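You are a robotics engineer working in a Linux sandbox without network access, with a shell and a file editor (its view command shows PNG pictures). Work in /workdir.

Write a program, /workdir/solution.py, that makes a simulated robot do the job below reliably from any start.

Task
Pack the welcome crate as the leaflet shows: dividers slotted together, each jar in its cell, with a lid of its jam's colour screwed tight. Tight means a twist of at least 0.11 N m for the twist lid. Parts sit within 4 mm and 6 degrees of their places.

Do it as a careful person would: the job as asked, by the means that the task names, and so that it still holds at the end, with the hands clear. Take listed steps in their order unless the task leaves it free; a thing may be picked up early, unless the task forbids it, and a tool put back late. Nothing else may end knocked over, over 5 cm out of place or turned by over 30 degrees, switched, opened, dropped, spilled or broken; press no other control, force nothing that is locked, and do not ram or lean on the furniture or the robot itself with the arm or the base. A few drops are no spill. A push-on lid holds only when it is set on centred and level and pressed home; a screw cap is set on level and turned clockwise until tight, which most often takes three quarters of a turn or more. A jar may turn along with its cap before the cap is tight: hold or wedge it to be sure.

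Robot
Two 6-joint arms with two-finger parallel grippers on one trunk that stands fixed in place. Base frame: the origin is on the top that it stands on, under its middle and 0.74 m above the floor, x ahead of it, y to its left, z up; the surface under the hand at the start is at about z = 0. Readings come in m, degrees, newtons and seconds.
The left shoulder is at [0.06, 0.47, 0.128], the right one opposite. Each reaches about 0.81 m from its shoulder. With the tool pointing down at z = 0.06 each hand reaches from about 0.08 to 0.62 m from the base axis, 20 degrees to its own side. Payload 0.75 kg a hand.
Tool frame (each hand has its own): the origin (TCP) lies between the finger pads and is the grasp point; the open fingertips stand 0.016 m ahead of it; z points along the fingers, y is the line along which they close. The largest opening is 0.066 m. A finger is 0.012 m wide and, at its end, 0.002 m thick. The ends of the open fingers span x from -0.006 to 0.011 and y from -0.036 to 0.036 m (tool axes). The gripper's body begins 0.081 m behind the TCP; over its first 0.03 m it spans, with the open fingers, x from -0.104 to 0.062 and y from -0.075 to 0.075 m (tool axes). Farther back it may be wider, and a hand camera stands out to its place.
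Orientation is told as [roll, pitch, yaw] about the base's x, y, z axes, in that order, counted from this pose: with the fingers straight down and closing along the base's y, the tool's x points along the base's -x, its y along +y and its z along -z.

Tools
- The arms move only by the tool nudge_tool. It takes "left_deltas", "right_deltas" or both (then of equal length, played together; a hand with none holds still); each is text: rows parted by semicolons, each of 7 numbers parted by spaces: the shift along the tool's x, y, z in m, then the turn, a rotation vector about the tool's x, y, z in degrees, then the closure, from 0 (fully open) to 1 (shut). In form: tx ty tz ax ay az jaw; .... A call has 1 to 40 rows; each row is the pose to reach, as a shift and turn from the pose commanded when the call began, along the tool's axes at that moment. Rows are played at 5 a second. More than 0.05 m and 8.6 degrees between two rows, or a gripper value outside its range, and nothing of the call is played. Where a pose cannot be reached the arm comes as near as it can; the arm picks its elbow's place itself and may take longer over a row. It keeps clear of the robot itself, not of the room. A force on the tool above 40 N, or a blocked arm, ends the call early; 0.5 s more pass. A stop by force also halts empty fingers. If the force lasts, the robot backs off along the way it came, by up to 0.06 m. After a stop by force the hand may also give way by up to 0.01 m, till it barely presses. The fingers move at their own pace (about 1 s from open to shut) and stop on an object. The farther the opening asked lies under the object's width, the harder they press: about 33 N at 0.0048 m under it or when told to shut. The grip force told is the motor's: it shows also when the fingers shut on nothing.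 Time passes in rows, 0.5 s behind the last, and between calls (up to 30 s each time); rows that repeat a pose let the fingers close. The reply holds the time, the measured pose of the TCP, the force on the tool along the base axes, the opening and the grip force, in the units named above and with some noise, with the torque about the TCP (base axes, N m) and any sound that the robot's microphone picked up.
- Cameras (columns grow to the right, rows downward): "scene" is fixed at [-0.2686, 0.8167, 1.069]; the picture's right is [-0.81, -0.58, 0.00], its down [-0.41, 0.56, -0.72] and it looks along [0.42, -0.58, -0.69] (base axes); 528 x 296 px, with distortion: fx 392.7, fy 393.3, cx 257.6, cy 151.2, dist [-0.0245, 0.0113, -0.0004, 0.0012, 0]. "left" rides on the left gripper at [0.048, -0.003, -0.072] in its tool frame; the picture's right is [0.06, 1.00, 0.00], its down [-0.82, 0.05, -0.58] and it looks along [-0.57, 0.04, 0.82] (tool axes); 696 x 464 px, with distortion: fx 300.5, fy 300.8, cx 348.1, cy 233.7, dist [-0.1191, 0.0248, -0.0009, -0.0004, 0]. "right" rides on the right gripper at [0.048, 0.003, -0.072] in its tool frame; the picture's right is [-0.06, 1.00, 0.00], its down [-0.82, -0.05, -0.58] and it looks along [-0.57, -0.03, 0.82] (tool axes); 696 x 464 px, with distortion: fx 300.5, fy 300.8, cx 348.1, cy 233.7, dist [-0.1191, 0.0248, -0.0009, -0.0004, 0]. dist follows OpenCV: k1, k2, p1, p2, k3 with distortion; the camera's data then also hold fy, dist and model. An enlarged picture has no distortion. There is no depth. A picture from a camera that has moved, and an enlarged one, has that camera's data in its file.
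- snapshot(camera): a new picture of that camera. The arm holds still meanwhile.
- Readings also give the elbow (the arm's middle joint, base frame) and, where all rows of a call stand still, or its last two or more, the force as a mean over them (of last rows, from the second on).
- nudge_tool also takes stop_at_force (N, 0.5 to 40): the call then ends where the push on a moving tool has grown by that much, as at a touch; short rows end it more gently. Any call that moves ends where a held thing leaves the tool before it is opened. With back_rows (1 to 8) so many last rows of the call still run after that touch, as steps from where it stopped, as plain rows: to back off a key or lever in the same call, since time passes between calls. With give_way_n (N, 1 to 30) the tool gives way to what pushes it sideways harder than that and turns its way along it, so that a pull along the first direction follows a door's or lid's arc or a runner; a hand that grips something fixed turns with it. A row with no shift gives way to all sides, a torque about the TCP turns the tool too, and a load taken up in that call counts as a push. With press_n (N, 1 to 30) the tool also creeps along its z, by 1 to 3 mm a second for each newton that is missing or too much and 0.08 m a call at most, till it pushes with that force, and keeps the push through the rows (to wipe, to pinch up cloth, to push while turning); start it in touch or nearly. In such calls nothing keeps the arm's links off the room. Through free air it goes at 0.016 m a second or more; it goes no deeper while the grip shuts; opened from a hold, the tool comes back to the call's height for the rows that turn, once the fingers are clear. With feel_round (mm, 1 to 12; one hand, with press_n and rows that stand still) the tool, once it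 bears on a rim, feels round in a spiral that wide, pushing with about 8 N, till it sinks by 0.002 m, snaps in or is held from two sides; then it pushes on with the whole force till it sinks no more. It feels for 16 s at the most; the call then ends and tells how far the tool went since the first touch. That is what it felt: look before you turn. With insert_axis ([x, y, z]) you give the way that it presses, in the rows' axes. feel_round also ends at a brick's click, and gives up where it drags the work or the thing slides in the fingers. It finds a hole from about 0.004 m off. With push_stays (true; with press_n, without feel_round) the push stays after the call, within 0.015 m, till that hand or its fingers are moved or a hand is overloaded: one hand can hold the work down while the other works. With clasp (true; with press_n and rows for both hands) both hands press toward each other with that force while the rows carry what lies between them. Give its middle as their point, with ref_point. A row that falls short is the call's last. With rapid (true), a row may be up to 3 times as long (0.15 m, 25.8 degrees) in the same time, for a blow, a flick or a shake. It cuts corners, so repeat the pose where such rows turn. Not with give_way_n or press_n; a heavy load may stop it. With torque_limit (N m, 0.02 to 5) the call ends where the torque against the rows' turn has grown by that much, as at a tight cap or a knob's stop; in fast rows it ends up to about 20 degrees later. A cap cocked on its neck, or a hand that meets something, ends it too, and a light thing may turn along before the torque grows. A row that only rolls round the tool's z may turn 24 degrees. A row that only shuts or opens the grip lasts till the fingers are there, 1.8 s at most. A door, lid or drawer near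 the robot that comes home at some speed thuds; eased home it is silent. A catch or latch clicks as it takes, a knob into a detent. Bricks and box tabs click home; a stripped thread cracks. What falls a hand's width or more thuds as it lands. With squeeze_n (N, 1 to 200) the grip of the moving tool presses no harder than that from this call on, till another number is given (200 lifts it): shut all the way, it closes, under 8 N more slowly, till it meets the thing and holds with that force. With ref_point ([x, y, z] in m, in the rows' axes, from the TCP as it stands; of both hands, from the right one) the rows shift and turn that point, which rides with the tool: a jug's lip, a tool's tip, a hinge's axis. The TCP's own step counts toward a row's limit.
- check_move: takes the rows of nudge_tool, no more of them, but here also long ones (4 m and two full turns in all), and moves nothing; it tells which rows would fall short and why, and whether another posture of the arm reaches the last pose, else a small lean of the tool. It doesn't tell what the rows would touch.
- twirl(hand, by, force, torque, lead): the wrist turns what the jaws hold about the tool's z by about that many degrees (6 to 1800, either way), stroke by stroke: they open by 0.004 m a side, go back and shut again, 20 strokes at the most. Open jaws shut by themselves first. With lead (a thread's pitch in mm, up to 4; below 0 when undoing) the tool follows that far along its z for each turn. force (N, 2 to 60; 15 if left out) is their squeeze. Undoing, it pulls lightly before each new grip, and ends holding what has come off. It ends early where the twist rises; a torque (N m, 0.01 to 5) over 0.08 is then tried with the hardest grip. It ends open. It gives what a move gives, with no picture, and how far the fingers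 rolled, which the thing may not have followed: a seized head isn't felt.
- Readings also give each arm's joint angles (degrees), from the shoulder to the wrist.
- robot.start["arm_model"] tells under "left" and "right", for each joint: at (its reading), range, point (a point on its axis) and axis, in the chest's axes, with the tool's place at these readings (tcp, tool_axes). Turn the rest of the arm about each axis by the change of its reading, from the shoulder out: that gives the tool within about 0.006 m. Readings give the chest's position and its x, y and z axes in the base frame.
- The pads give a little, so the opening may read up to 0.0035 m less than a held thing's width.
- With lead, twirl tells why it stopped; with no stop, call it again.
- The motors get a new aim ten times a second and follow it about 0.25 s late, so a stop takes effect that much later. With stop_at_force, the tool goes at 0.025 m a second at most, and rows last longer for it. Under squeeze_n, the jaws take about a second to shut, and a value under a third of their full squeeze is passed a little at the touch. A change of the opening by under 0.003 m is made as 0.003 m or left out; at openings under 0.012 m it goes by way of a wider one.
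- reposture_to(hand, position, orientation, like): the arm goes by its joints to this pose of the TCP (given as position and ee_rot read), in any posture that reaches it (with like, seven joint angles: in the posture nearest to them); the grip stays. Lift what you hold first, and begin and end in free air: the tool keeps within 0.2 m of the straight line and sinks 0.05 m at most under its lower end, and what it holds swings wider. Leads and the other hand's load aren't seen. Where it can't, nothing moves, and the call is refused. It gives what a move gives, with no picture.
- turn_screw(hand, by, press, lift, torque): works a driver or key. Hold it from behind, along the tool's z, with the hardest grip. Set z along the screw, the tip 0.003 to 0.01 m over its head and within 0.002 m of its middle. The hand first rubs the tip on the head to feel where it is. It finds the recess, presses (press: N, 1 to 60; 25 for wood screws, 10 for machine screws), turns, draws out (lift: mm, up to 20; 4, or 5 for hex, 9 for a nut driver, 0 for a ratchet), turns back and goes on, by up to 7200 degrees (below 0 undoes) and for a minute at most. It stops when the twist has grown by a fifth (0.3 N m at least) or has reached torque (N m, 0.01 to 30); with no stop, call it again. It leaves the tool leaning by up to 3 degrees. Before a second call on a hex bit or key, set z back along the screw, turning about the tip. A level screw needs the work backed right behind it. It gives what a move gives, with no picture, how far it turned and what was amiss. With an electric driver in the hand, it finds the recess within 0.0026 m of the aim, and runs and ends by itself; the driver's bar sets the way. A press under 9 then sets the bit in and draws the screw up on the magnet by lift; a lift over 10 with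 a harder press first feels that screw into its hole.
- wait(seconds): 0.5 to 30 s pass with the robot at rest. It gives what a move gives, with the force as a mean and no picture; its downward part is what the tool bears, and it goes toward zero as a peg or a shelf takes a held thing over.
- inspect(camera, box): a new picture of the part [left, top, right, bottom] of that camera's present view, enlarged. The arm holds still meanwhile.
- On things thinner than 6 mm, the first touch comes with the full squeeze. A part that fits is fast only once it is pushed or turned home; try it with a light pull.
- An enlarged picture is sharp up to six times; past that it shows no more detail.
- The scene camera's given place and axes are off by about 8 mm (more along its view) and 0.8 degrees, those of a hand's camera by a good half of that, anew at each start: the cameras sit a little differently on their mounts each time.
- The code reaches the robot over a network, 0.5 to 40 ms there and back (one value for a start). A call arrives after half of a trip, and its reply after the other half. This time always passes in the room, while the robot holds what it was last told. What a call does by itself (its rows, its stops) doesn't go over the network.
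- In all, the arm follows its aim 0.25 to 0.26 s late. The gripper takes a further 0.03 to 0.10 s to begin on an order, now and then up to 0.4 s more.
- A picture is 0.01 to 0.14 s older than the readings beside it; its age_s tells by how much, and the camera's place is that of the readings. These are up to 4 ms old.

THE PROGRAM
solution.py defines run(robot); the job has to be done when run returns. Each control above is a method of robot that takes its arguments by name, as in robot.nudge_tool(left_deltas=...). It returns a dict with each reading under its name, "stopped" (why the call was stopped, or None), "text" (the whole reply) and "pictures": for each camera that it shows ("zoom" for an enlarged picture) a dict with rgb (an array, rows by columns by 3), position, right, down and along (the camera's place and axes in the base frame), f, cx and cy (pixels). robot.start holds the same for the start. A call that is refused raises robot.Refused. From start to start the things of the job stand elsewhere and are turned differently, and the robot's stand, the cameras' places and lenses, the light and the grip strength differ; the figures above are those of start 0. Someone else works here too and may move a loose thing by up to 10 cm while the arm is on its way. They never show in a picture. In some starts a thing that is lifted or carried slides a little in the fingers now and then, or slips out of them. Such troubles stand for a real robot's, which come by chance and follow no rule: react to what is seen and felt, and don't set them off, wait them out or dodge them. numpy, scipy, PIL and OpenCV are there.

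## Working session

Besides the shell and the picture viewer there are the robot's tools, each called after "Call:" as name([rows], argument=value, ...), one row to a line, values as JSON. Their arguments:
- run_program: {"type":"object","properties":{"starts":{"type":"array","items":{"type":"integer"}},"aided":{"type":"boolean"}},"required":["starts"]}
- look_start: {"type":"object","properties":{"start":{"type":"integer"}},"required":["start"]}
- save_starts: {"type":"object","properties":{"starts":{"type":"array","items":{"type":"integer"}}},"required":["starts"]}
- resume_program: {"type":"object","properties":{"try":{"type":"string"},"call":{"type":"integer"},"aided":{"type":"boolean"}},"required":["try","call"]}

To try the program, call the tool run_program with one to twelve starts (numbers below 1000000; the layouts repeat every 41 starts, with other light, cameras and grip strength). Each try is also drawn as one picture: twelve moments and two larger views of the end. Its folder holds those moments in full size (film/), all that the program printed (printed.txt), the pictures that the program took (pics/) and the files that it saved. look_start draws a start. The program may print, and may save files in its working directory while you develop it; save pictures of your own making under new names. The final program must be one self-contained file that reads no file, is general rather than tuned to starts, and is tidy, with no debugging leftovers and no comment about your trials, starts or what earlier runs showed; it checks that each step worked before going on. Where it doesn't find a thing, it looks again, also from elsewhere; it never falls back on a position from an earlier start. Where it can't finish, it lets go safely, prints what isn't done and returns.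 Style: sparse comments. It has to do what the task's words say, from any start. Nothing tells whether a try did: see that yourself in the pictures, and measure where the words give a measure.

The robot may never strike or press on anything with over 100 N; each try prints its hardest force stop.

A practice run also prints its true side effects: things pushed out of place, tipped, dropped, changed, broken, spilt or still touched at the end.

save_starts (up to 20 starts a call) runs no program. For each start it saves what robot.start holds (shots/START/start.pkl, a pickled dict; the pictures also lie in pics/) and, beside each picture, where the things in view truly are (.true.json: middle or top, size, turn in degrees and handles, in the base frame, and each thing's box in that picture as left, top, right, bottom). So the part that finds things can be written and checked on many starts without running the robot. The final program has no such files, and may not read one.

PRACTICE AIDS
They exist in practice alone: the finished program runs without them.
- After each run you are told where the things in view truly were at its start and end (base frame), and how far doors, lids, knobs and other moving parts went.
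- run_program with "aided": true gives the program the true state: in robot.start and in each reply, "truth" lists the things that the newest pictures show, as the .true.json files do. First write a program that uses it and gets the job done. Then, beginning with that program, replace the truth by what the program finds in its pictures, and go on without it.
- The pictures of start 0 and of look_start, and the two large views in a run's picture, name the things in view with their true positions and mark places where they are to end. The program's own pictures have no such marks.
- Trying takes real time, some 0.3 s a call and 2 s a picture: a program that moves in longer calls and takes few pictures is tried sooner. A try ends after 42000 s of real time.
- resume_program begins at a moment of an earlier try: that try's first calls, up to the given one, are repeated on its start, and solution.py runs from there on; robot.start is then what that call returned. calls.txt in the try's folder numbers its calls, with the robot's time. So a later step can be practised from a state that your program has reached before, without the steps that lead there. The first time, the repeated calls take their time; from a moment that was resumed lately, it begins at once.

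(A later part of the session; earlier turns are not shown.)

```bash
cd /workdir && ls && wc -l src/* && cat src/70_handling.py
```

```text
bak
dev
pics
runs
shots
solution.py
src
start0
view
   113 src/00_head.py
   303 src/10_arm.py
   131 src/20_view.py
   239 src/30_shapes.py
   169 src/40_finding.py
   124 src/50_world.py
   127 src/55_room.py
   254 src/60_worker.py
   268 src/65_plan.py
   435 src/70_handling.py
   180 src/80_packer.py
  2343 total


# ---------------------------------------------------------------- taking and setting down

GRIP_WIDTH = {"jar": (38, 46), "tipped jar": (47, 55), "lid": (44, 51), "divider": (2, 8), "crate": (4, 10)}
RELEASE = {"jar": 0.054, "tipped jar": OPEN, "lid": 0.055, "divider": 0.022, "crate": 0.03}
IN_HAND = np.array([3 * MM, 1 * MM, 2.5 * MM, 1 * DEG, 3 * DEG, 1 * DEG])
IN_CELL = np.array([3 * MM, 3 * MM, 1 * MM, 0.3 * DEG, 0.3 * DEG, 1])
LAG, SLIDE = 3.5 * MM, 12 * MM
SEEKING = np.array([(0, 0, 0), (0, 1, 0), (0, -1, 0), (1, 0, 0), (-1, 0, 0)]) * MM
SEATED_LID, THREAD = FLOOR + JAR_HEIGHT - 6 * MM, MM / (130 * DEG)
TIGHT_TOP = FLOOR + JAR_HEIGHT + 3.5 * MM
SNUG, TIGHT = 0.06, ((3, 0.18), (6, 0.145), (9, 0.115))


class Handler(Planner):
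    """The single moves of the job, each aimed by a fresh look."""

    def __init__(self, robot):
        super().__init__(robot)
        self.free_twist = {}

    def lower(self, arm, poses):
        """Go down through the poses one by one; False where something holds the hand back."""
        for T in poses:
            for _ in range(2):
                if not arm.follow([T]):
                    return False
                note("  lower", difference(arm.hand, T)[:3] * 1e3, "Fz", arm.value("force")[2])  #D
                if arm.hand[2, 3] - T[2, 3] < LAG:
                    break
            else:
                return False
        return True

    def touch_down(self, arm):
        """Sink until what the hand holds bears on something."""
        for _ in range(3):
            before = arm.hand
            if not arm.press([before] * 2, 4) or before[2, 3] - arm.hand[2, 3] < 0.7 * MM:
                break

    def rub_in(self, arm, goal):
        """Bear down lightly over goal and move from side to side; where the hand sinks, go on down."""
        level = raised(goal, arm.hand[2, 3] - goal[2, 3])
        for offset in SEEKING[1:] * 2:
            if not arm.follow([shifted(level, rz(yaw_and_swing(goal[:3, :3])[0]) @ offset)] * 2, -EZ * 5):
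                return
            note("  rub", level[:3, :3].T @ difference(arm.hand, level)[:3] * 1e3, "F", arm.value("force"))  #D
            if level[2, 3] - arm.hand[2, 3] > 2.5 * MM:
                self.lower(arm, line(arm.hand, raised(arm.hand, goal[2, 3] - arm.hand[2, 3]), 0.008))
                return

    def withdraw(self, arm, height):
        arm.follow(arm.rising(arm.hand, height))

    def locate(self, arm, thing):
        """Look from where the hand is, and from above if that tells too little."""
        before, back = thing.pose, arm.hand
        view = self.picture(arm)
        found = self.measure(view, thing)
        if found is None or thing.sightings[-1].doubt[:2].max() > 1.2 * MM:
            if not thing.shape.period:
                thing.missed += 1
                if thing.missed > 2 or shows_gone(view, thing):
                    self.lose(thing)
                raise Trouble(f"the {thing.colour} {thing.kind} does not show where it was")
            found = self.overview(arm, thing)[1]
            if apart(found, before) < 0.012:
                self.travel(arm, back)
        if norm(difference(found, before) * [1, 1, 0, 0, 0, 0.1]) > 0.012:
            raise Trouble(f"the {thing.kind} has been moved")
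        return found

    def grab(self, thing, grasp, kind, seat=np.eye(4)):
        """Close the fingers on a thing, or on its part at seat; the pose of what they hold."""
        arm, local = grasp.arm, seat @ grasp.local
        self.tried.append(thing.pose @ local)
        self.make_way_for(arm)
        arm.jaw = 1 - grasp.opening / OPEN
        self.travel(arm, arm.within_reach(backed(thing.pose @ local, 0.08)))
        arm.follow(line(arm.hand, backed(self.locate(arm, thing) @ local, 0.035)))
        T = self.locate(arm, thing)
        if self.lower(arm, [backed(T @ local, depth) for depth in (0.024, 0.012, 0)]):
            error = arm.settle(T @ local, tries=4)
            arm.grip(0)
            note("grab", kind, arm.name, grasp.lean, error * 1e3, "width %.1f" % (arm.width * 1e3))  #D
            if GRIP_WIDTH[kind][0] < arm.width / MM < GRIP_WIDTH[kind][1]:
                return T @ seat
            arm.grip(grasp.opening)
        arm.follow(line(arm.hand, backed(arm.hand, 0.04)))
        raise Trouble(f"the fingers missed the {kind}")

    def lift(self, grasp, shape, T, height):
        arm = grasp.arm
        held = inverse(arm.hand) @ T
        held[1, 3] -= apply(held, grasp.point * [0, 0, 1])[1]
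        grasp.shape, self.hold = shape, grasp
        arm.held_width, arm.load = arm.width, 1.8 * ("jar" in shape.kind)
        self.holding(held)
        arm.follow([arm.within_reach(P) for P in line(arm.hand, raised(arm.hand, height), 0.01)])
        if shape.kind == "lid":
            self.follow_lid(self.picture(arm))

    def holding(self, held):
        self.hold.local = inverse(held)
        self.hold.arm.carried = apply(held, bulk(self.hold.shape))

    def follow_lid(self, view):
        """Keep track of a held lid, which may shift in the fingers; whether the picture shows it."""
        for depth in (0, 5 * MM, -5 * MM):
            guess = raised(inverse(self.hold.local), depth)
            sighting = Sighting(view.moved_to(np.eye(4)), self.hold.shape, guess, IN_HAND, 3 * MM)
            d = difference(sighting.pose, inverse(self.hold.local)); note("in hand", "%.2f %.2f" % (sighting.agrees, sighting.seen), d[:3] * 1e3, d[3:] / DEG, "w %.1f" % (view.opening * 1e3), true_hold(self, view))  #D
            if sighting.agrees > 0.55:
                self.holding(sighting.pose)
                return True
        return False

    def find_dropped_divider(self):
        """Look whether it has fallen back into its slot."""
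        rack, slot = self.only("rack"), 1 - len(self.contents.dividers)
        single = Rack({slot: DIVIDER_PLACES[len(self.contents.dividers)][0]})
        for arm in sorted(self.arms, key=lambda arm: norm(arm.shoulder - rack.place)):
            for T in self.overview_poses(arm, rack)[:2]:
                arm.jaw = 0.0
                self.travel(arm, T)
                sighting = Sighting(self.picture(arm), single, rack.pose, NEARBY, 8 * MM)
                note("dropped", sighting.agrees, sighting.seen, rack.miss(sighting.pose) * [1e3, 1e3, 1e3, 57, 57, 57])  #D
                if sighting.agrees > 0.6 and apart(sighting.pose, rack.pose) < 0.015:
                    return self.stock.holds.update(single.holds)
        raise Trouble("a divider has been dropped")

    def take_divider(self, place):
        if len(self.stock.holds) + len(self.contents.dividers) < len(DIVIDER_PLACES):
            self.find_dropped_divider()
        slot = max(self.stock.holds)
        shape, rack = Divider(self.stock.holds[slot]), self.only("rack")
        for grasp in self.divider_grasps(slot):
            T = rack.pose @ in_slot(slot) @ grasp.local
            if (self.placements(grasp, shape, self.crate.pose @ place, [self.crate], 0.07)
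                    and self.allowed(grasp.arm, [backed(T, 0.06), T])):
                T = self.grab(rack, grasp, "divider", in_slot(slot))
                del self.stock.holds[slot]
                self.world.move(rack, rack.pose)
                return self.lift(grasp, shape, T, 0.05)
        raise Trouble("no hand can bring the divider to the crate")

    def take(self, thing, grasp):
        T = self.grab(thing, grasp, thing.kind)
        self.world.retire(thing)
        self.room.vacate(thing.place)
        self.lift(grasp, thing.shape, T, 0.025)

    def take_tipped(self, thing):
        grasp = self.tipped_grasp(thing)
        self.take(thing, grasp)
        if grasp.lean:
            grasp.shape, grasp.local = Jar(thing.colour), inverse(TippedJar.upright) @ grasp.local

    def let_go(self, height=0.03):
        arm = self.hold.arm
        arm.empty()
        arm.grip(max(RELEASE[self.hold.shape.kind], arm.width + 7.5 * MM))
        self.hold = None
        self.withdraw(arm, height)

    def held_pose(self):
        return self.hold.arm.hand @ inverse(self.hold.local)

    def rests_at(self, height):
        """The held thing bears on something this high, which tells how deep it lies in the fingers."""
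        excess = self.held_pose()[2, 3] - height
        note("rests", excess * 1e3)  #D
        if abs(excess) < SLIDE:
            self.holding(inverse(self.hold.arm.hand) @ raised(self.held_pose(), -excess))

    def set_aside(self, takers, crate_way=()):
        """Stand the held thing on a free spot of the table."""
        hold, arm = self.hold, self.hold.arm
        T = self.spare_place(hold, hold.shape, takers, crate_way=crate_way)[0]
        if T is None:
            raise Trouble(f"there is no room to put the {hold.shape.kind} down")
        self.room.forget(T[:3, 3], 0.04, 1)
        T = self.placement(hold, hold.shape, T, (), 0.025)
        self.travel(arm, raised(T @ hold.local, 0.025))
        if hold.shape.kind == "lid":
            self.follow_lid(self.picture(arm))
        self.lower(arm, [raised(T @ hold.local, height) for height in (0.016, 0.008, 0.002)])
        self.touch_down(arm)
        if self.held_pose()[2, 3] > 8 * MM:
            raise Trouble("something is in the way on the table")
        self.world.things.append(Thing(hold.shape, self.held_pose()))
        self.let_go()

    def drag(self, grasp, goal):
        """Slide the crate over the table by one of its walls."""
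        arm, crate = grasp.arm, self.crate
        T = self.grab(crate, grasp, "crate")
        local = inverse(T) @ arm.hand
        if arm.follow([P @ local for P in line(T, goal, 0.008)]):
            arm.settle(goal @ local, 2 * MM, 2 * MM)
        T = arm.hand @ inverse(local)
        self.room.vacate(crate.place, 0.11)
        self.world.move(crate, flat(*T[:2, 3], yaw_of(T)))
        arm.grip(RELEASE["crate"])
        self.withdraw(arm, 0.04)
        arm.jaw = 0.0
        self.overview(arm, crate)

    def hover(self, place, rise, height):
        """Bring the held thing over its place in the crate; that place, as seen from there."""
        hold, arm, crate = self.hold, self.hold.arm, self.crate
        local = inverse(crate.pose) @ self.placement(hold, hold.shape, crate.pose @ place, [crate], rise)
        self.tried.append(crate.pose @ local @ hold.local)
        self.travel(arm, arm.within_reach(raised(self.tried[-1], height)))
        return self.locate(arm, crate) @ local

    def seated(self):
        return self.held_pose()[2, 3] < FLOOR + SLIDE

    def confirm_seat(self, place):
        """Let go if the held thing has reached its place, and tell its pose in the crate."""
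        hold, arm, crate = self.hold, self.hold.arm, self.crate
        if self.seated():
            self.touch_down(arm)
            view = self.picture(arm)
            self.world.move(crate, crate.pose)
            found = self.measure(view, crate)
            seat = inverse(crate.pose if found is None else found) @ self.held_pose()
            note("seat", (seat - place)[:3, 3] * 1e3, "F", arm.value("force"))  #D
            if apart(seat, place) < 8 * MM:
                self.let_go(0.05)
                return place @ flat(0, 0, np.pi * (seat[:3, 0] @ place[:3, 0] < 0))
        hold.knocks += 1
        self.withdraw(arm, 0.08 - self.held_pose()[2, 3])
        raise Trouble(f"the {hold.shape.kind} did not go home")

    def level_divider(self, place):
        """Stand the held divider on a wall: that sets it level and tells how deep it hangs."""
        hold, arm = self.hold, self.hold.arm
        for side in (1, -1):
            rim = pose(np.r_[side * place[:2, 1] * (CRATE_HALF - WALL / 2), CRATE_HEIGHT], place[:3, :3])
            if self.placements(hold, hold.shape, self.crate.pose @ rim, [self.crate], 0.03):
                T = self.hover(rim, 0.03, 0.035) @ hold.local
                self.lower(arm, [raised(T, height * MM) for height in (22, 14, 7, 2)])
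                self.touch_down(arm)
                self.rests_at(CRATE_HEIGHT)
                return self.withdraw(arm, 0.03)

    def insert_divider(self, place):
        """Dip one end in, bring it against the wall, level the divider and slide it down."""
        hold, arm = self.hold, self.hold.arm
        if hold.knocks:
            self.level_divider(place)
        aside = self.crate.pose[:3, :3] @ place[:3, :3] @ SEEKING[max(hold.knocks - 1, 0) % 3] * 2
        seat = shifted(self.hover(place, 0.07, 0.075), aside)

        def at(x, low, high, side):
            slope = ry(side * np.arcsin((high - low) * MM / hold.shape.length))
            return seat @ pose((side * x * MM, 0, (low + high) / 2 * MM - FLOOR), slope) @ hold.local

        dip = hold.shape.length / MM / 10
        side = max((1, -1), key=lambda side: arm.margin(at(-4, 56, 56 + dip, side)))
        first, *entry = [at(*step, side) for step in (
            (-4, 56, 56 + dip), (-4, 41, 41 + dip), (2, 41, 41 + dip), (2, 41, 41 + dip / 2), (2, 40, 40))]
        descent = [at(2, height, height, side) for height in (32, 24, 16, 8)]
        arm.follow(line(arm.hand, first))
        arm.settle(first)
        if self.lower(arm, entry) and not self.lower(arm, descent) and not self.seated():
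            self.rub_in(arm, descent[-1])
        return self.confirm_seat(place)

    def insert_jar(self, cell):
        hold, arm = self.hold, self.hold.arm
        place = flat(*cell, 0, FLOOR)
        seat = self.hover(place, 0.05, 0.075) @ hold.local
        for offset in SEEKING * (2 + hold.knocks % 2 * 2):
            T = shifted(seat, self.crate.pose[:3, :3] @ offset)
            arm.follow(line(arm.hand, raised(T, 0.048)))
            arm.settle(raised(T, 0.048), upright=2 * MM)
            self.lower(arm, [raised(T, height * MM) for height in (40, 32, 22, 11, 2)])
            if self.seated():
                break
            self.withdraw(arm, FLOOR + 0.048 - self.held_pose()[2, 3])
        return self.confirm_seat(place)

    def aim_lid(self, cell, roll):
        """Look past the held lid at its jar; the pose in which the lid rests on the neck."""
        hold, arm = self.hold, self.hold.arm
        jar = self.crate.pose @ flat(*cell, 0, FLOOR)
        yaw = arm.heading(jar[:3, 3]) - roll - yaw_and_swing(hold.local[:3, :3])[0]
        points = np.r_[hand_points(arm.width), arm.carried]
        for extra in np.array([0, 70, 140]) * DEG:
            above = flat(*jar[:2, 3], yaw - extra, SEATED_LID + 0.05) @ hold.local
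            looks = [arm.within_reach(above @ pose((-0.018, side * 0.058, 0))) for side in (1, -1)]
            looks = [(min(arm.margin(T), self.gap([T], points) * 5), T) for T in looks]
            for _, T in sorted((look for look in looks if look[0] > DEG), key=lambda look: -look[0]):
                self.travel(arm, T)
                view = self.picture(arm)
                self.follow_lid(view)
                sighting = in_cell(view, Jar(jam_of(cell)), jar)
                if sighting.agrees > 0.7 and sighting.doubt[:2].max() < 1.2 * MM:
                    seat = flat(*apply(sighting.pose, EZ * JAR_HEIGHT)[:2], yaw, SEATED_LID)
                    return shifted(seat, SEEKING[hold.knocks % len(SEEKING)] * 1.5)
            self.overview(arm, self.crate)
            if apart(jar, self.crate.pose @ flat(*cell)) > 4 * MM:
                break
        raise Trouble("the jar does not show where it was")

    def set_on_neck(self, seat):
        hold, arm = self.hold, self.hold.arm
        arm.settle(raised(seat @ hold.local, 0.013), upright=2 * MM)
        self.lower(arm, [raised(seat @ hold.local, height * MM) for height in (8, 4, 0)])
        arm.press([seat @ hold.local] * 2, 4)
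        if self.held_pose()[2, 3] > SEATED_LID + LAG:
            allowance = 4.5 * MM if self.follow_lid(self.picture(arm)) else 9 * MM
            if self.held_pose()[2, 3] > SEATED_LID + allowance:
                hold.knocks += 1
                self.withdraw(arm, 0.03)
                raise Trouble("the lid did not go onto the neck")
        note("lid on", difference(self.held_pose(), seat)[:3] * 1e3, true_cell(self, apply(inverse(self.crate.pose), seat[:3, 3])[:2]))  #D
        if self.held_pose()[2, 3] > SEATED_LID + 2 * MM:
            self.rests_at(SEATED_LID)

    def screw_on(self, cell):
        """Set the lid on its jar and run it down, short of tight; its place in the crate and the angle."""
        hold, arm = self.hold, self.hold.arm
        first, last = self.free_rolls(arm, apply(self.crate.pose, (*cell, 0.083)))
        first = max(first, min(-132 * DEG, last - 255 * DEG))
        seat = self.aim_lid(cell, first)
        arm.follow(line(arm.hand, raised(seat @ hold.local, 0.013)))
        turns, twists = np.arange(6 * DEG, min(last - first, 255 * DEG), 6 * DEG), []
        with suppress(Slipped):
            self.set_on_neck(seat)
            for angles in np.array_split(turns, 6):
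                moved = arm.press([seat @ flat(0, 0, -a, -a * THREAD) @ hold.local for a in angles], 5)
                twists.append(arm.twist())
                note("  run %.0f twist %.3f" % (angles[-1] / DEG, twists[-1]), arm.value("ft_torque")[2], difference(self.held_pose(), seat)[:3] * 1e3, "Fz", arm.value("force")[2], true_cell(self, cell))  #D
                if not moved or twists[-1] > twists[0] + 0.07:
                    break
        self.free_twist[arm] = min(np.median(twists or 0.08), 0.08)
        self.let_go(SEATED_LID + 0.02 - self.held_pose()[2, 3])
        return apply(inverse(self.crate.pose), seat[:3, 3]), turns[-1] * len(twists) / 6

    def tighten(self, arm, centre, done):
        """Bear on the lid with the fingertips, so that the jar stays put, and twist it tight."""
        point = apply(self.crate.pose, centre) * [1, 1, 0] + EZ * (TIGHT_TOP + TIP)
        first, last = self.free_rolls(arm, point)
        first, force, twists = max(first, last - 200 * DEG), 12, []
        start = rolled_to(arm, point, first)
        for _ in range(6):
            arm.jaw = 1 - 0.037 / OPEN
            if apart(arm.hand, start) > 0.02 or arm.adrift:
                self.travel(arm, raised(start, 0.016))
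            arm.follow(arm.arc(arm.hand, raised(start, 0.016)))
            arm.settle(raised(start, 0.009), upright=2 * MM)
            arm.follow([raised(start, 3 * MM), start])
            moved, roll = arm.press([start] * 2, force), first
            note("top", difference(arm.hand, start)[:3] * 1e3, "Fz", arm.value("force")[2], "w %.1f" % (arm.width * 1e3))  #D
            on_top = abs(arm.hand[2, 3] - point[2]) < 4.5 * MM
            while moved and on_top and roll < last - 7 * DEG and not is_tight(twists):
                step = min((24 if done < 230 * DEG and not twists else 8) * DEG, last - roll)
                moved = arm.press([rolled_to(arm, point, roll + step * k / 2) for k in (1, 2, 2)], force)
                if moved:
                    roll, done = roll + step, done + step
                    twists.append(arm.twist() - self.free_twist[arm])
                    note("  tighten %.0f twist %.3f" % (done / DEG, twists[-1]), arm.value("ft_torque")[2], difference(arm.hand, start)[:3] * 1e3, "Fz", arm.value("force")[2], force, true_cell(self, apply(inverse(self.crate.pose), point)[:2]))  #D
                    if np.mean(twists[-2:]) < SNUG:
                        twists = []
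                    if len(twists) > 2 and abs(arm.value("force")[2]) < 25:
                        force = min(force + 2, 16)
            self.withdraw(arm, 0.02)
            if is_tight(twists):
                return
            force = max(force - 3 * (not moved), 9)
        raise Trouble("the lid would not go tight")

    def jar_offsets(self):
        """For each cell, how far its closed jar stands from the middle."""
        arm = min(self.arms, key=lambda arm: (arm in self.parked, norm(arm.shoulder - self.crate.place)))
        arm.jaw, offsets = 0.0, {}
        for choice in range(4):
            view, crate = self.overview(arm, self.crate, choice)
            for cell in self.contents.lids:
                seat = crate @ flat(*cell, 0, TIGHT_TOP - LID_HEIGHT)
                sighting = Sighting(view, PackedLid(jam_of(cell)), seat, IN_CELL * [1, 1, 0.3, 1, 1, 1], 5 * MM)
                if sighting.agrees > 0.6 - 0.05 * choice and sighting.seen > 0.5:
                    offsets.setdefault(cell, apply(inverse(seat), sighting.pose[:3, 3])[:2])
            note("offsets", *[offsets[cell] * 1e3 if cell in offsets else None for cell in sorted(self.contents.lids)], true_crate())  #D
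            if len(offsets) == len(self.contents.lids):
                return offsets
        raise Trouble("not every lid shows in its place")

    def centre_jar(self, cell, offset):
        """Slide a closed jar by its lid to the middle of its cell."""
        seat = flat(*cell + offset, 0, TIGHT_TOP - LID_HEIGHT)
        grasp = self.packed_grasp(seat, -offset)
        T = self.grab(self.crate, grasp, "lid", seat)
        error = grasp.arm.settle(T @ flat(*-offset) @ grasp.local)
        note("centred", error * 1e3, "F", grasp.arm.value("force"))  #D
        grasp.arm.grip(grasp.opening)
        self.withdraw(grasp.arm, 0.025)


def is_tight(twists):
    """Whether a turn has met a high twist; the more steps in a row met some, the less will do."""
    return any(len(twists) >= steps and np.mean(twists[-steps // 3 - 2:]) > twist for steps, twist in TIGHT)


def jam_of(cell):
    return next(jam for jam in JAMS if cell in CELLS[jam])


def in_cell(view, jar, guess):
    sighting = Sighting(view, jar, guess, IN_CELL, 4 * MM, clear=view.clear)
    note("jar in cell", "%.2f %.2f" % (sighting.agrees, sighting.seen), difference(sighting.pose, guess)[:3] * 1e3, sighting.doubt[:3] * 1e3)  #D
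    return sighting


def sits_at(view, shape, T):
    """Whether the picture shows this part packed, at T."""
    if shape.kind == "lid":
        rim = apply(T, ring(0.02, FLOOR + JAR_HEIGHT - T[2, 3])[0])
        shown = view.shows(rim)
        note("lid covers", view.likeness(shape.look, view.pixels(rim))[shown].mean())  #D
        return shown.sum() > 16 and view.likeness(shape.look, view.pixels(rim))[shown].mean() > 0.5
    if shape.kind == "jar":
        sighting = in_cell(view, shape, T)
        shown = sighting.agrees > 0.6 or shape.confirmed(view, sighting.pose)
    else:
        sighting = Sighting(view, DividerTop(shape.length), T, np.array([MM, MM, MM / 2, 0.2 * DEG, 0.2 * DEG, 3 * DEG]), 3 * MM)
        note("divider top", sighting.agrees, difference(sighting.pose, T)[[0, 1, 5]] * [1e3, 1e3, 57])  #D
        shown = sighting.agrees > 0.45 and abs(difference(sighting.pose, T)[5]) < 6 * DEG
    return shown and apart(sighting.pose, T) < 4.5 * MM
```

```bash
cd /workdir && cat src/80_packer.py
```

```text
# ---------------------------------------------------------------- the job

ATTEMPTS, PLAY = 10, 2.6 * MM


class Packer(Handler):
    """Goes through the leaflet's steps, and takes up again any that did not work."""

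    def __init__(self, robot):
        super().__init__(robot)
        self.staged_at, self.loose_lid, self.unchecked = None, None, None
        self.unfound, self.centred = [], False

    def open_cells(self, kind, jam):
        return [cell for cell in CELLS[jam] if cell not in getattr(self.contents, kind + "s")]

    def missing(self):
        names = [kind for kind in ("crate", "rack")[:1 + bool(self.stock.holds)] if not self.world.of(kind)]
        held = self.hold and (self.hold.shape.kind, self.hold.shape.colour)
        for kind, jam in product(("jar", "lid"), JAMS):
            known = self.world.of(kind, jam) + self.world.of(f"tipped {kind}", jam)
            if len(known) + (held in ((kind, jam), (f"tipped {kind}", jam))) < len(self.open_cells(kind, jam)):
                names.append(f"{jam} {kind}")
        return names

    def take_stock(self, needed):
        """Search for what is missing. A part that is needed only later does not hold up the job."""
        def wanted():
            return [name for name in self.missing() if name in ("crate", "rack", needed) or name not in self.unfound]

        self.search(wanted)
        self.unfound = self.missing()
        if wanted():
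            raise Trouble("not found: " + ", ".join(wanted()))

    def stage_crate(self):
        """Slide the crate to where the arms can work in it, unless it stands well enough."""
        crate = self.crate
        if self.staged_at is not None and norm(difference(crate.pose, self.staged_at) * [1, 1, 0, 0, 0, .1]) < 0.03:
            return
        if not self.contents.jars:
            facings = np.array([crate.pose, crate.pose @ flat(0, 0, np.pi)])
            crate.pose = facings[self.staging_costs(facings).argmin()]
        plan = self.plan_drag()
        note("stage", crate.place, yaw_of(crate.pose) / DEG, self.staging_costs(crate.pose[None]), plan and (plan[0].arm.name, plan[1][:2, 3], yaw_of(plan[1]) / DEG, len(plan[2])))  #D
        if plan:
            grasp, goal, blockers = plan
            if blockers and self.hold:
                return
            for thing in blockers:
                self.take(thing, self.plan_round(thing, None)[0])
                self.set_aside(self.arms, line(crate.pose, goal, 0.02))
            self.drag(grasp, goal)
        self.staged_at = crate.pose

    def pack_divider(self, place):
        if not self.hold:
            self.take_divider(place)
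        self.unchecked = self.hold, self.insert_divider(place)
        self.contents.dividers.append(place)

    def fetch(self, kind, jam):
        """Get a jar or lid into a hand that can bring it to a cell; that cell."""
        for _ in range(6):
            if self.hold:
                shape = self.hold.shape
                wanted = (shape.kind, shape.colour) == (kind, jam)
                cells = sorted(self.open_cells(kind, jam), key=lambda cell: cell != self.hold.cell)
                if wanted and self.goes_straight(self.hold, shape, cells[0]):
                    return cells[0]
                self.set_aside(self.takers(cells[0]) if wanted else self.arms)
            if self.world.of("tipped jar"):
                self.take_tipped(self.only("tipped jar"))
                continue
            costs = self.pairing_costs(self.crate.pose[None], kind, jam)
            pairs = min(costs, key=lambda pairs: costs[pairs][0])
            thing, cell = max(pairs, key=lambda pair: self.world.things.index(pair[0]))
            grasp = self.plan_round(thing, cell)[0]
            grasp.cell = cell
            self.take(thing, grasp)
        raise Trouble(f"no hand can bring the {jam} {kind} to its cell")

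    def pack_jar(self, jam):
        cell = self.fetch("jar", jam)
        self.unchecked = self.hold, self.insert_jar(cell)
        self.contents.jars.append(cell)

    def pack_lid(self, jam):
        cell = self.fetch("lid", jam)
        grasp = self.hold
        self.loose_lid = grasp.arm, *self.screw_on(cell)
        self.unchecked = grasp, flat(*cell)
        self.contents.lids.append(cell)

    def tighten_lid(self):
        self.tighten(*self.loose_lid)
        self.loose_lid = None

    def check(self):
        """Look whether the part put in last sits in its place, and take it up again if not."""
        grasp, seat = self.unchecked
        grasp.arm.jaw = 0.0
        looks = (self.overview(grasp.arm, self.crate, choice) for choice in range(4))
        sits = any(sits_at(view, grasp.shape, crate @ seat) for view, crate in looks)
        self.unchecked = None
        if not sits:
            getattr(self.contents, grasp.shape.kind + "s").pop()
            self.room.forget(self.crate.place, 0.3, 30)
            if grasp.shape.kind == "divider":
                grasp.knocks += 1
                self.lift(grasp, grasp.shape, self.grab(self.crate, grasp, "divider", seat), 0.075)
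            raise Trouble(f"the {grasp.shape.kind} does not sit in its place")

    def centre_jars(self):
        """Tightening may have pushed jars aside."""
        for _ in range(3):
            strays = [(cell, offset) for cell, offset in self.jar_offsets().items() if norm(offset) > PLAY]
            self.centred = not strays
            if self.centred:
                return
            for stray in strays:
                self.centre_jar(*stray)
        raise Trouble("a jar does not stay in the middle of its cell")

    def steps(self):
        """What is left to do, in the leaflet's order."""
        steps = [("tightening the lid", self.tighten_lid)] * bool(self.loose_lid)
        steps += [("checking the last part", self.check)] * bool(self.unchecked)
        steps += [("long divider" if length == LONG else "short divider", self.pack_divider, place)
                  for length, place in DIVIDER_PLACES[len(self.contents.dividers):]]
        steps += [(f"{jam} jar", self.pack_jar, jam) for jam in JAMS for _ in self.open_cells("jar", jam)]
        steps += [(f"{jam} lid", self.pack_lid, jam) for jam in JAMS for _ in self.open_cells("lid", jam)]
        return steps + [("centring the jars", self.centre_jars)] * (not self.centred)

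    def attempt(self, name, step, *arguments):
        try:
            step(*arguments)
            return True
        except Trouble as trouble:
            print(f"{name}: {trouble}")
            note("TROUBLE", name, trouble)  #D
            if self.hold and not self.hold.arm.held_width:
                self.room.forget(self.hold.arm.hand[:3, 3], 0.2, 30)
                self.hold = None
            return False

    def advance(self, name, step, *arguments):
        self.take_stock(name)
        if not self.unchecked:
            self.stage_crate()
        step(*arguments)

    def pack(self):
        failures, left = 0, len(self.steps())
        while self.steps() and failures < ATTEMPTS:
            name, *step = self.steps()[0]
            note("=====", name, "t", self.link.last["clock"]); self.unchecked or checkpoint(self)  #D
            failures += not self.attempt(name, self.advance, name, *step)
            if len(self.steps()) < left:
                note("done", true_crate())  #D
                failures, left, self.tried = 0, len(self.steps()), []

    def finish(self):
        """Put down what is still held, and take the hands away."""
        for _ in range(5):
            if self.hold:
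                self.attempt("putting down", self.set_aside, self.arms)
        for arm in self.arms:
            self.attempt("parking", self.park, arm)


def run(robot):
    packer = Packer(robot)
    if any(packer.attempt("looking round", packer.survey) for _ in range(2)):
        packer.pack()
    packer.finish()
    undone = [name for name, *_ in packer.steps()]
    print("Not done: " + ", ".join(undone) if undone else "The crate is packed.")
```

```bash
cd /workdir && cat src/00_head.py src/20_view.py src/30_shapes.py
```

```text
"""Pack the welcome crate: dividers, jars by colour, then lids screwed tight.

The hand cameras calibrate the arms on the things they see, and every grasp and
insertion is aimed from a fresh picture and checked afterwards.
"""
from contextlib import suppress
from copy import copy
from itertools import permutations, product

import cv2
import numpy as np
from scipy.spatial.transform import Rotation

MM = 1e-3
DEG = np.pi / 180
EX, EY, EZ = np.eye(3)


# ---------------------------------------------------------------- geometry

def turn(vector):
    return cv2.Rodrigues(np.asarray(vector, float))[0]


def turn_vector(R):
    axis = np.array([R[2, 1] - R[1, 2], R[0, 2] - R[2, 0], R[1, 0] - R[0, 1]]) / 2
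    sine, cosine = norm(axis), (np.trace(R) - 1) / 2
    if cosine < -0.9:
        return Rotation.from_matrix(R).as_rotvec()
    return axis * (np.arctan2(sine, cosine) / sine if sine > 1e-12 else 1)


def rx(a):
    c, s = np.cos(a), np.sin(a)
    return np.array([[1, 0, 0], [0, c, -s], [0, s, c]])


def ry(a):
    c, s = np.cos(a), np.sin(a)
    return np.array([[c, 0, s], [0, 1, 0], [-s, 0, c]])


def rz(a):
    c, s = np.cos(a), np.sin(a)
    return np.array([[c, -s, 0], [s, c, 0], [0, 0, 1]])


def pose(p=(0, 0, 0), R=np.eye(3)):
    T = np.eye(4)
    T[:3, :3], T[:3, 3] = R, p
    return T


def flat(x, y, yaw=0.0, z=0.0):
    return pose((x, y, z), rz(yaw))


def inverse(T):
    return pose(-T[:3, :3].T @ T[:3, 3], T[:3, :3].T)


def apply(T, points):
    return np.asarray(points) @ T[:3, :3].T + T[:3, 3]


def shifted(T, step):
    return pose(T[:3, 3] + step, T[:3, :3])


def raised(T, height):
    return shifted(T, EZ * height)


def backed(T, distance):
    return shifted(T, -T[:3, 2] * distance)


def nudged(T, twist):
    """T shifted by twist[:3] and turned about its own origin by twist[3:]."""
    return pose(T[:3, 3] + twist[:3], turn(twist[3:]) @ T[:3, :3])


def difference(A, B):
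    """The twist that takes B to A."""
    return np.r_[A[:3, 3] - B[:3, 3], turn_vector(A[:3, :3] @ B[:3, :3].T)]


def wrap(angle, period=2 * np.pi):
    return (angle + period / 2) % period - period / 2


def yaw_of(T):
    return np.arctan2(T[1, 0] - T[0, 1], T[0, 0] + T[1, 1])


def tilt_of(T):
    return np.arccos(np.clip(T[2, 2], -1, 1))


def norm(v):
    return np.linalg.norm(v, axis=-1)


def unit(v):
    return v / (norm(v)[..., None] + 1e-12)


def apart(A, B):
    return norm(A[:2, 3] - B[:2, 3])


def corners(low, high):
    return np.array(list(product(*zip(low, high))), float)


# ---------------------------------------------------------------- pictures

# Cross sections of a finger: z, x from, x to, and y from, y to beyond the half opening.
FINGER = np.array([[16, -1.7, 8.35, 0, 2.3], [0, -6.9, 11.3, 1.5, 9.5], [-20, -20, 15, 3, 21],
                   [-38, -27, 23, 4, 28], [-50, -30, 30, 5, 32], [-62, -29, 28, 5, 32],
                   [-80, -25, 24, 5, 32]]) * MM


# Hue from, hue to, least saturation, least brightness, and a typical colour.
COLOURS = {"table": (190, 235, .19, .12, (60, 100, 150)),
           "damson": (245, 330, .3, .08, (125, 60, 175)),
           "gooseberry": (52, 172, .26, .12, (50, 150, 70)),
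           "marmalade": (6, 46, .45, .3, (225, 125, 40)),
           "damson lid": (242, 315, .28, .08, (125, 60, 175)),
           "gooseberry lid": (85, 176, .22, .12, (50, 150, 70)),
           "marmalade lid": (8, 68, .4, .3, (225, 125, 40)),
           "wood": (10, 62, .13, .18, (190, 160, 110)),
           "brown": (6, 39, .33, .13, (130, 80, 40))}
# Mixes of red, green and blue that tell a thing from a ground other than the table.
MIXES = {"dark": (-1 / 3, -1 / 3, -1 / 3), "ruddy": (1, -.6, 0),
         "damson lid": (.5, -1, .5), "gooseberry lid": (-.5, 1, -.5), "marmalade lid": (1, 0, -1)}
JAMS = ("damson", "gooseberry", "marmalade")


def ramp(x, middle, width):
    return np.clip((x - middle) / width + 0.5, 0, 1)


def finger_sections(opening):
    return np.array([[[(x, side * (opening / 2 + y), z) for x in (x0, x1) for y in (y0, y1)]
                      for z, x0, x1, y0, y1 in FINGER] for side in (1, -1)])


class View:
    """A picture with its camera. A hand camera's pose follows its arm's calibration."""

    def __init__(self, picture, arm=None):
        self.picture, self.rgb = picture, np.ascontiguousarray(picture["rgb"])
        self.size = np.array(self.rgb.shape[1::-1])
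        self.focal = np.array([picture["f"], picture.get("fy", picture["f"])], float)
        self.centre = np.array([picture["cx"], picture["cy"]], float)
        self.dist = np.array(picture.get("dist", [0] * 5), float)
        self.arm, self.camera = arm, camera_pose(picture)
        self.smooth = cv2.GaussianBlur(self.rgb.astype(np.float32), (0, 0), 0.7)
        self.open = np.ones(self.rgb.shape[:2], np.uint8)
        self.hsv = cv2.cvtColor(self.smooth / 255, cv2.COLOR_RGB2HSV)
        if arm:
            self.q, self.opening, self.carried = arm.q, arm.width, arm.carried
            self.refresh()

    def refresh(self):
        self.camera = self.arm.camera_at(self.q)
        self.hand = self.arm.hand_at(self.q)
        hidden = np.zeros_like(self.open)
        for finger in finger_sections(self.opening):
            for k in range(len(finger) - 1):
                self.fill(hidden, apply(self.hand, finger[k:k + 2].reshape(-1, 3)))
        for side in (1, -1):
            base = corners((-0.02, self.opening / 2 + 0.012, -0.08), (0.017, self.opening / 2 + 0.056, -0.042))
            self.fill(hidden, apply(self.hand, base * [1, side, 1]))
        self.open = 1 - cv2.dilate(hidden, np.ones((7, 7), np.uint8))
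        if len(self.carried):
            self.fill(hidden, apply(self.hand, self.carried))
        self.clear = self.open * (1 - cv2.dilate(hidden, np.ones((25, 25), np.uint8))) if len(self.carried) else self.open

    def moved_to(self, hand):
        """The same camera on a hand at another pose, to tell what it would show."""
        view = copy(self)
        view.camera = hand @ self.arm.camera_on_hand()
        return view

    @property
    def eye(self):
        return self.camera[:3, 3]

    def pixels(self, points):
        c = (np.asarray(points) - self.eye) @ self.camera[:3, :3]
        n = c[..., :2] / np.maximum(c[..., 2:], 1e-3)
        x, y = n[..., 0], n[..., 1]
        r2 = np.minimum(x * x + y * y, 4)
        k1, k2, p1, p2, k3 = self.dist
        skew = np.stack([2 * p1 * x * y + p2 * (r2 + 2 * x * x),
                         p1 * (r2 + 2 * y * y) + 2 * p2 * x * y], -1)
        return (n * (1 + r2 * (k1 + r2 * (k2 + r2 * k3)))[..., None] + skew) * self.focal + self.centre

    def rays(self, pixels):
        n = ((np.asarray(pixels, float) - self.centre) / self.focal).reshape(-1, 1, 2)
        n = cv2.undistortPointsIter(n, np.eye(3), self.dist, None, None, (3, 30, 1e-9))[:, 0]
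        return np.c_[n, np.ones(len(n))] @ self.camera[:3, :3].T

    def on_plane(self, pixels, z):
        d = self.rays(pixels)
        return self.eye + d * ((z - self.eye[2]) / np.minimum(d[:, 2], -1e-3))[:, None]

    def at(self, image, pixels):
        """The image at these pixels, zero outside."""
        q = np.clip(pixels, -1e4, 1e4).astype(np.float32)
        grid = q.reshape(-1, q.shape[-2], 2)
        values = cv2.remap(image, grid, None, cv2.INTER_LINEAR)
        return values.reshape(q.shape[:-1] + image.shape[2:])

    def shows(self, points, mask=None):
        return self.at(self.open if mask is None else mask, self.pixels(points)) > 0

    def fill(self, image, points, value=1):
        hull = cv2.convexHull(np.clip(self.pixels(points) * 16, -1e6, 1e6).astype(np.int32))
        return cv2.fillConvexPoly(image, hull, value, shift=4)

    def likeness(self, name, pixels=None):
        """How well the picture has the named look, from 0 to 1."""
        hsv = self.hsv if pixels is None else self.at(self.hsv, pixels)
        hue, saturation, value = np.moveaxis(hsv, -1, 0)
        if name == "glass":
            return ramp(-saturation, -0.36, 0.2) * ramp(value, 0.3, 0.15)
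        if name.startswith("not "):
            return 1 - self.likeness(name[4:], pixels)
        low, high, least, darkest, _ = COLOURS[name]
        return (ramp(hue, low, 6) * ramp(-hue, -high, 6) * ramp(saturation, least, 0.12)
                * ramp(value, darkest, 0.08))

    def contrast(self, name, pixels):
        """A measure, linear in the picture, that steps up where the named thing begins."""
        rgb = self.at(self.smooth, pixels)
        if name == "rim":
            return -rgb.min(-1)
        if name in MIXES:
            return rgb @ MIXES[name]
        table, colour = unit(np.array(COLOURS["table"][4])), np.array(COLOURS[name][4])
        return rgb @ unit(colour - table * (colour @ table))


# ---------------------------------------------------------------- shapes

CRATE_HALF, CRATE_HEIGHT, WALL, FLOOR = np.array([98, 67]) * MM, 46 * MM, 8 * MM, 6 * MM
PITCH = 62 * MM
LONG, SHORT, THICK, DIVIDER_HEIGHT = 179 * MM, 117 * MM, 6 * MM, 38 * MM
RACK_PITCH, RACK_FLOOR, RACK_TOP = 40 * MM, 8 * MM, 19 * MM
JAR_RADIUS, JAR_HEIGHT, NECK = 26 * MM, 66 * MM, 21 * MM
MOUTH, JAM = np.array([18.75, 65.7]) * MM, np.array([19.8, 54]) * MM
LID_RADIUS, LID_HEIGHT = 24.5 * MM, 12 * MM


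def ring(radius, z, count=48):
    """Points on a level circle, with the directions along it."""
    a = np.arange(count) * 2 * np.pi / count
    c, s, zero = np.cos(a), np.sin(a), np.zeros(count)
    return np.c_[radius * c, radius * s, zero + z], np.c_[-s, c, zero]


def segment(a, b, step):
    a, b = np.asarray(a, float), np.asarray(b, float)
    count = max(int(norm(b - a) / step), 4)
    t = (np.arange(count)[:, None] + 1) / (count + 1)
    return a + (b - a) * t, np.tile(unit(b - a), (count, 1))


def joined(parts):
    return [np.concatenate(arrays) for arrays in zip(*parts)]


def box_edges(low, high, step):
    c = corners(low, high)
    return joined(segment(c[i], c[i | bit], step) for i in range(8) for bit in (1, 2, 4) if not i & bit)


def silhouette(points, along, hull, eye):
    """The edge points that bound a convex body as seen from eye, with their outward directions."""
    normal = unit(np.cross(along, points - eye))
    side = normal @ (hull - eye).T
    low, high = side.min(1), side.max(1)
    keep = np.minimum(-low, high) < 0.03 * MM
    return points[keep], along[keep], (normal * np.sign(-low - high)[:, None])[keep]


def cylinder_outline(eye, radius, bottom, top):
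    grazing = np.arctan2(eye[1], eye[0]) + np.arccos(min(radius / norm(eye[:2]), 1)) * np.array([1, -1])
    sides = [segment(rz(a) @ [radius, 0, bottom], rz(a) @ [radius, 0, top], 2 * MM) for a in grazing]
    ends = [ring(radius, z, 64) for z in (bottom, top)]
    return silhouette(*joined(sides + ends), joined(ends)[0], eye)


def through_box(eye, points, low, high):
    """Where the lines from eye (at 0) to the points (at 1) enter a box; inf where they miss it."""
    d = points - eye + 1e-12
    a, b = (low - eye) / d, (high - eye) / d
    enter, leave = np.minimum(a, b).max(-1), np.maximum(a, b).min(-1)
    return np.where(enter < leave, enter, np.inf)


def level_with(eye, points, z):
    return eye + (points - eye) * ((z - eye[2]) / (points[:, 2] - eye[2]))[:, None]


class Shape:
    """How a kind of thing looks.

    Its outline has `look` (or `filling`) inward and `ground` outward of it (mm); `edge` names the
    contrast across it. It is searched for on the plane z = `level`, in steps of `grain`, and has to
    score `least`; the share `agreement` of its outline has to lie on edges of the picture. It looks
    the same again after a turn by `period`, or any turn if that is 0.
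    """
    filling, agreement = None, 0.65

    @property
    def look(self):
        return f"{self.colour} lid" if self.kind == "lid" else self.colour

    def sharp_outline(self, eye):
        return self.outline(eye)

    def confirmed(self, view, T):
        return True


class Lid(Shape):
    kind, ground, level, size, grain, period = "lid", "table", 8 * MM, 45 * MM, 1 * MM, 0
    inward, outward, least = (2, 5, 10, 16), (3, 5, 7), 0.7
    low, high = np.array([[-20, -20, 0], [20, 20, 12]]) * MM

    def __init__(self, colour):
        self.colour = self.edge = colour
        self.edges = joined(ring(r * MM, z * MM) for r, z in ((24.55, 0.3), (24.3, 11.2), (23.4, 12)))

    def outline(self, eye):
        return silhouette(*self.edges, self.edges[0], eye)


class PackedLid(Lid):
    def __init__(self, colour):
        super().__init__(colour)
        self.edge = self.look


class Jar(Shape):
    """An open jar, known by the patch of jam inside its bright rim."""
    kind, ground, level, size, grain, period = "jar", "glass", 62 * MM, 35 * MM, 1 * MM, 0
    inward, outward, least, edge = (1.5, 4, 8), (1, 2), 0.4, "rim"
    low, high = np.array([[-22, -22, 0], [22, 22, 66]]) * MM

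    def __init__(self, colour):
        self.colour = colour

    def arc(self, eye, circle, within):
        points, along = ring(*circle, 64)
        keep = norm(level_with(eye, points, within[1])[:, :2]) < within[0]
        return points[keep], along[keep], np.cross(along, EZ)[keep]

    def outline(self, eye):
        return joined([self.arc(eye, MOUTH, JAM), self.arc(eye, JAM, MOUTH)])

    def sharp_outline(self, eye):
        """Seen steeply, the jam's far edge blurs into the glass of the neck."""
        slanting = norm(eye[:2]) > 0.6 * (eye[2] - JAR_HEIGHT)
        return self.outline(eye) if slanting else self.arc(eye, MOUTH, JAM + [1 * MM, 0])

    def confirmed(self, view, T):
        jam, rim, beyond = (apply(T, ring(r * MM, z * MM)[0]) for r, z in ((8, 59), (19.9, 66), (27, 66)))
        shown = view.shows(rim) & view.shows(beyond)
        jam, rim, beyond = (view.contrast("rim", view.pixels(p))[shown] for p in (jam, rim, beyond))
        return shown.sum() > 12 and np.median(jam - rim) > 35 and np.median(beyond - rim) > 10


class TippedJar(Shape):
    """A jar on its side with the mouth toward +x, known by its jam and the bare neck."""
    kind, ground, level, size, grain, period = "tipped jar", "table", 26 * MM, 60 * MM, 1.5 * MM, 2 * np.pi
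    inward, outward, least, filling, agreement = (1.5, 4), (2.5, 5), 0.6, "not table", 0.5
    low, high = np.array([[-33, -26, 0], [33, 26, 52]]) * MM
    upright = pose((-JAR_HEIGHT / 2, 0, JAR_RADIUS), ry(np.pi / 2))

    def __init__(self, colour):
        self.colour = self.edge = colour

    def outline(self, eye):
        eye = apply(inverse(self.upright), eye)
        body, neck = np.array([[23.8, 4.5, 47], [21.3, 55, 65.5]]) * MM
        parts = []
        for own, other in ((body, neck), (neck, body)):
            points, along, out = cylinder_outline(eye, *own)
            rays = np.array([level_with(eye, points + out * 2 * MM, z) for z in np.linspace(*other[1:], 12)])
            free = norm(rays[..., :2]).min(0) > other[0]
            keep = free & (np.abs(points[:, 2] - 51 * MM) > 4.5 * MM)
            parts.append([v[keep] @ self.upright[:3, :3].T for v in (points, along, out)])
        points, along, out = joined(parts)
        return points + self.upright[:3, 3], along, out

    def confirmed(self, view, T):
        def look(name, radius, heights):
            points = apply(T @ self.upright, np.concatenate([ring(radius, z * MM)[0] for z in heights]))
            points = points[(points[:, 2] > JAR_RADIUS + radius / 2) & view.shows(points)]
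            return view.likeness(name, view.pixels(points)).mean() if len(points) > 12 else 0
        return look("glass", NECK, (62, 65)) > 0.5 and look(self.colour, JAR_RADIUS, (6, 42)) > 0.4


class Crate(Shape):
    """The crate, with the places in it that have their divider, jar and lid."""
    kind, ground, level, size, grain, period = "crate", "not wood", 30 * MM, 170 * MM, 3 * MM, np.pi
    inward, outward, colour, edge = (4, 9, 18), (5, 10, 15), "wood", "wood"
    low, high = np.r_[-CRATE_HALF, 0], np.r_[CRATE_HALF, CRATE_HEIGHT]

    def __init__(self):
        self.edges = box_edges(self.low, self.high, 4 * MM)
        self.dividers, self.jars, self.lids = [], [], []

    @property
    def least(self):
        return 0.45 - 0.01 * len(self.jars + self.lids)

    def outline(self, eye):
        return silhouette(*self.edges, corners(self.low, self.high), eye)


class Divider(Shape):
    kind, colour, edge, period = "divider", "brown", "brown", np.pi

    def __init__(self, length):
        self.length = length
        self.low = np.array([-length / 2, -THICK / 2, 0])
        self.high = np.array([length / 2, THICK / 2, DIVIDER_HEIGHT])

    def outline(self, eye):
        return silhouette(*box_edges(self.low, self.high, 1.2 * MM), corners(self.low, self.high), eye)


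class DividerTop(Divider):
    """A divider in the crate, of which only the top face stands out."""
    edge = "ruddy"

    def outline(self, eye):
        points, along = segment(self.high * [-0.85, 0, 1], self.high * [0.85, 0, 1], 2 * MM)
        return joined((points + side * 2.8 * MM, along, np.tile(side, (len(points), 1))) for side in (EY, -EY))


class Rack(Shape):
    """The stand with the dividers that are still in it; the long one is at +y."""
    kind, ground, level, size, grain, period = "rack", "not brown", 40 * MM, 150 * MM, 2 * MM, 2 * np.pi
    inward, outward, least, colour, edge = (2, 4), (4, 7), 0.5, "brown", "brown"
    low, high = np.array([[-60, -45, 0], [60, 45, 46]]) * MM

    def __init__(self, holds):
        self.holds = holds

    def boxes(self):
        return [(np.array([-length / 2, slot * RACK_PITCH - THICK / 2, RACK_TOP]),
                 np.array([length / 2, slot * RACK_PITCH + THICK / 2, RACK_FLOOR + DIVIDER_HEIGHT]))
                for slot, length in self.holds.items()]

    def outline(self, eye):
        points, along, out = joined(silhouette(*box_edges(*box, 3 * MM), corners(*box), eye)
                                    for box in self.boxes())
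        keep = points[:, 2] > RACK_TOP + 2 * MM
        for box in self.boxes():
            keep &= np.isinf(through_box(eye, points + out * 2 * MM, *box))
        return points[keep], along[keep], out[keep]


class Fingers(Shape):
    """The ends of the open fingers, in the tool frame."""
    kind, edge, period = "fingers", "dark", 2 * np.pi

    def outline(self, eye):
        parts = []
        for finger in finger_sections(OPEN):
            tip, above = finger[:2]
            for a, b in ((tip[0], tip[2]), (tip[3], above[3]), (tip[0], above[0])):
                points, along = segment(a, b, 1 * MM)
                normal = unit(np.cross(along, points - eye))
                parts.append((points, along, normal * np.sign(normal @ (a - finger[:2].mean((0, 1))))[:, None]))
        return joined(parts)
```

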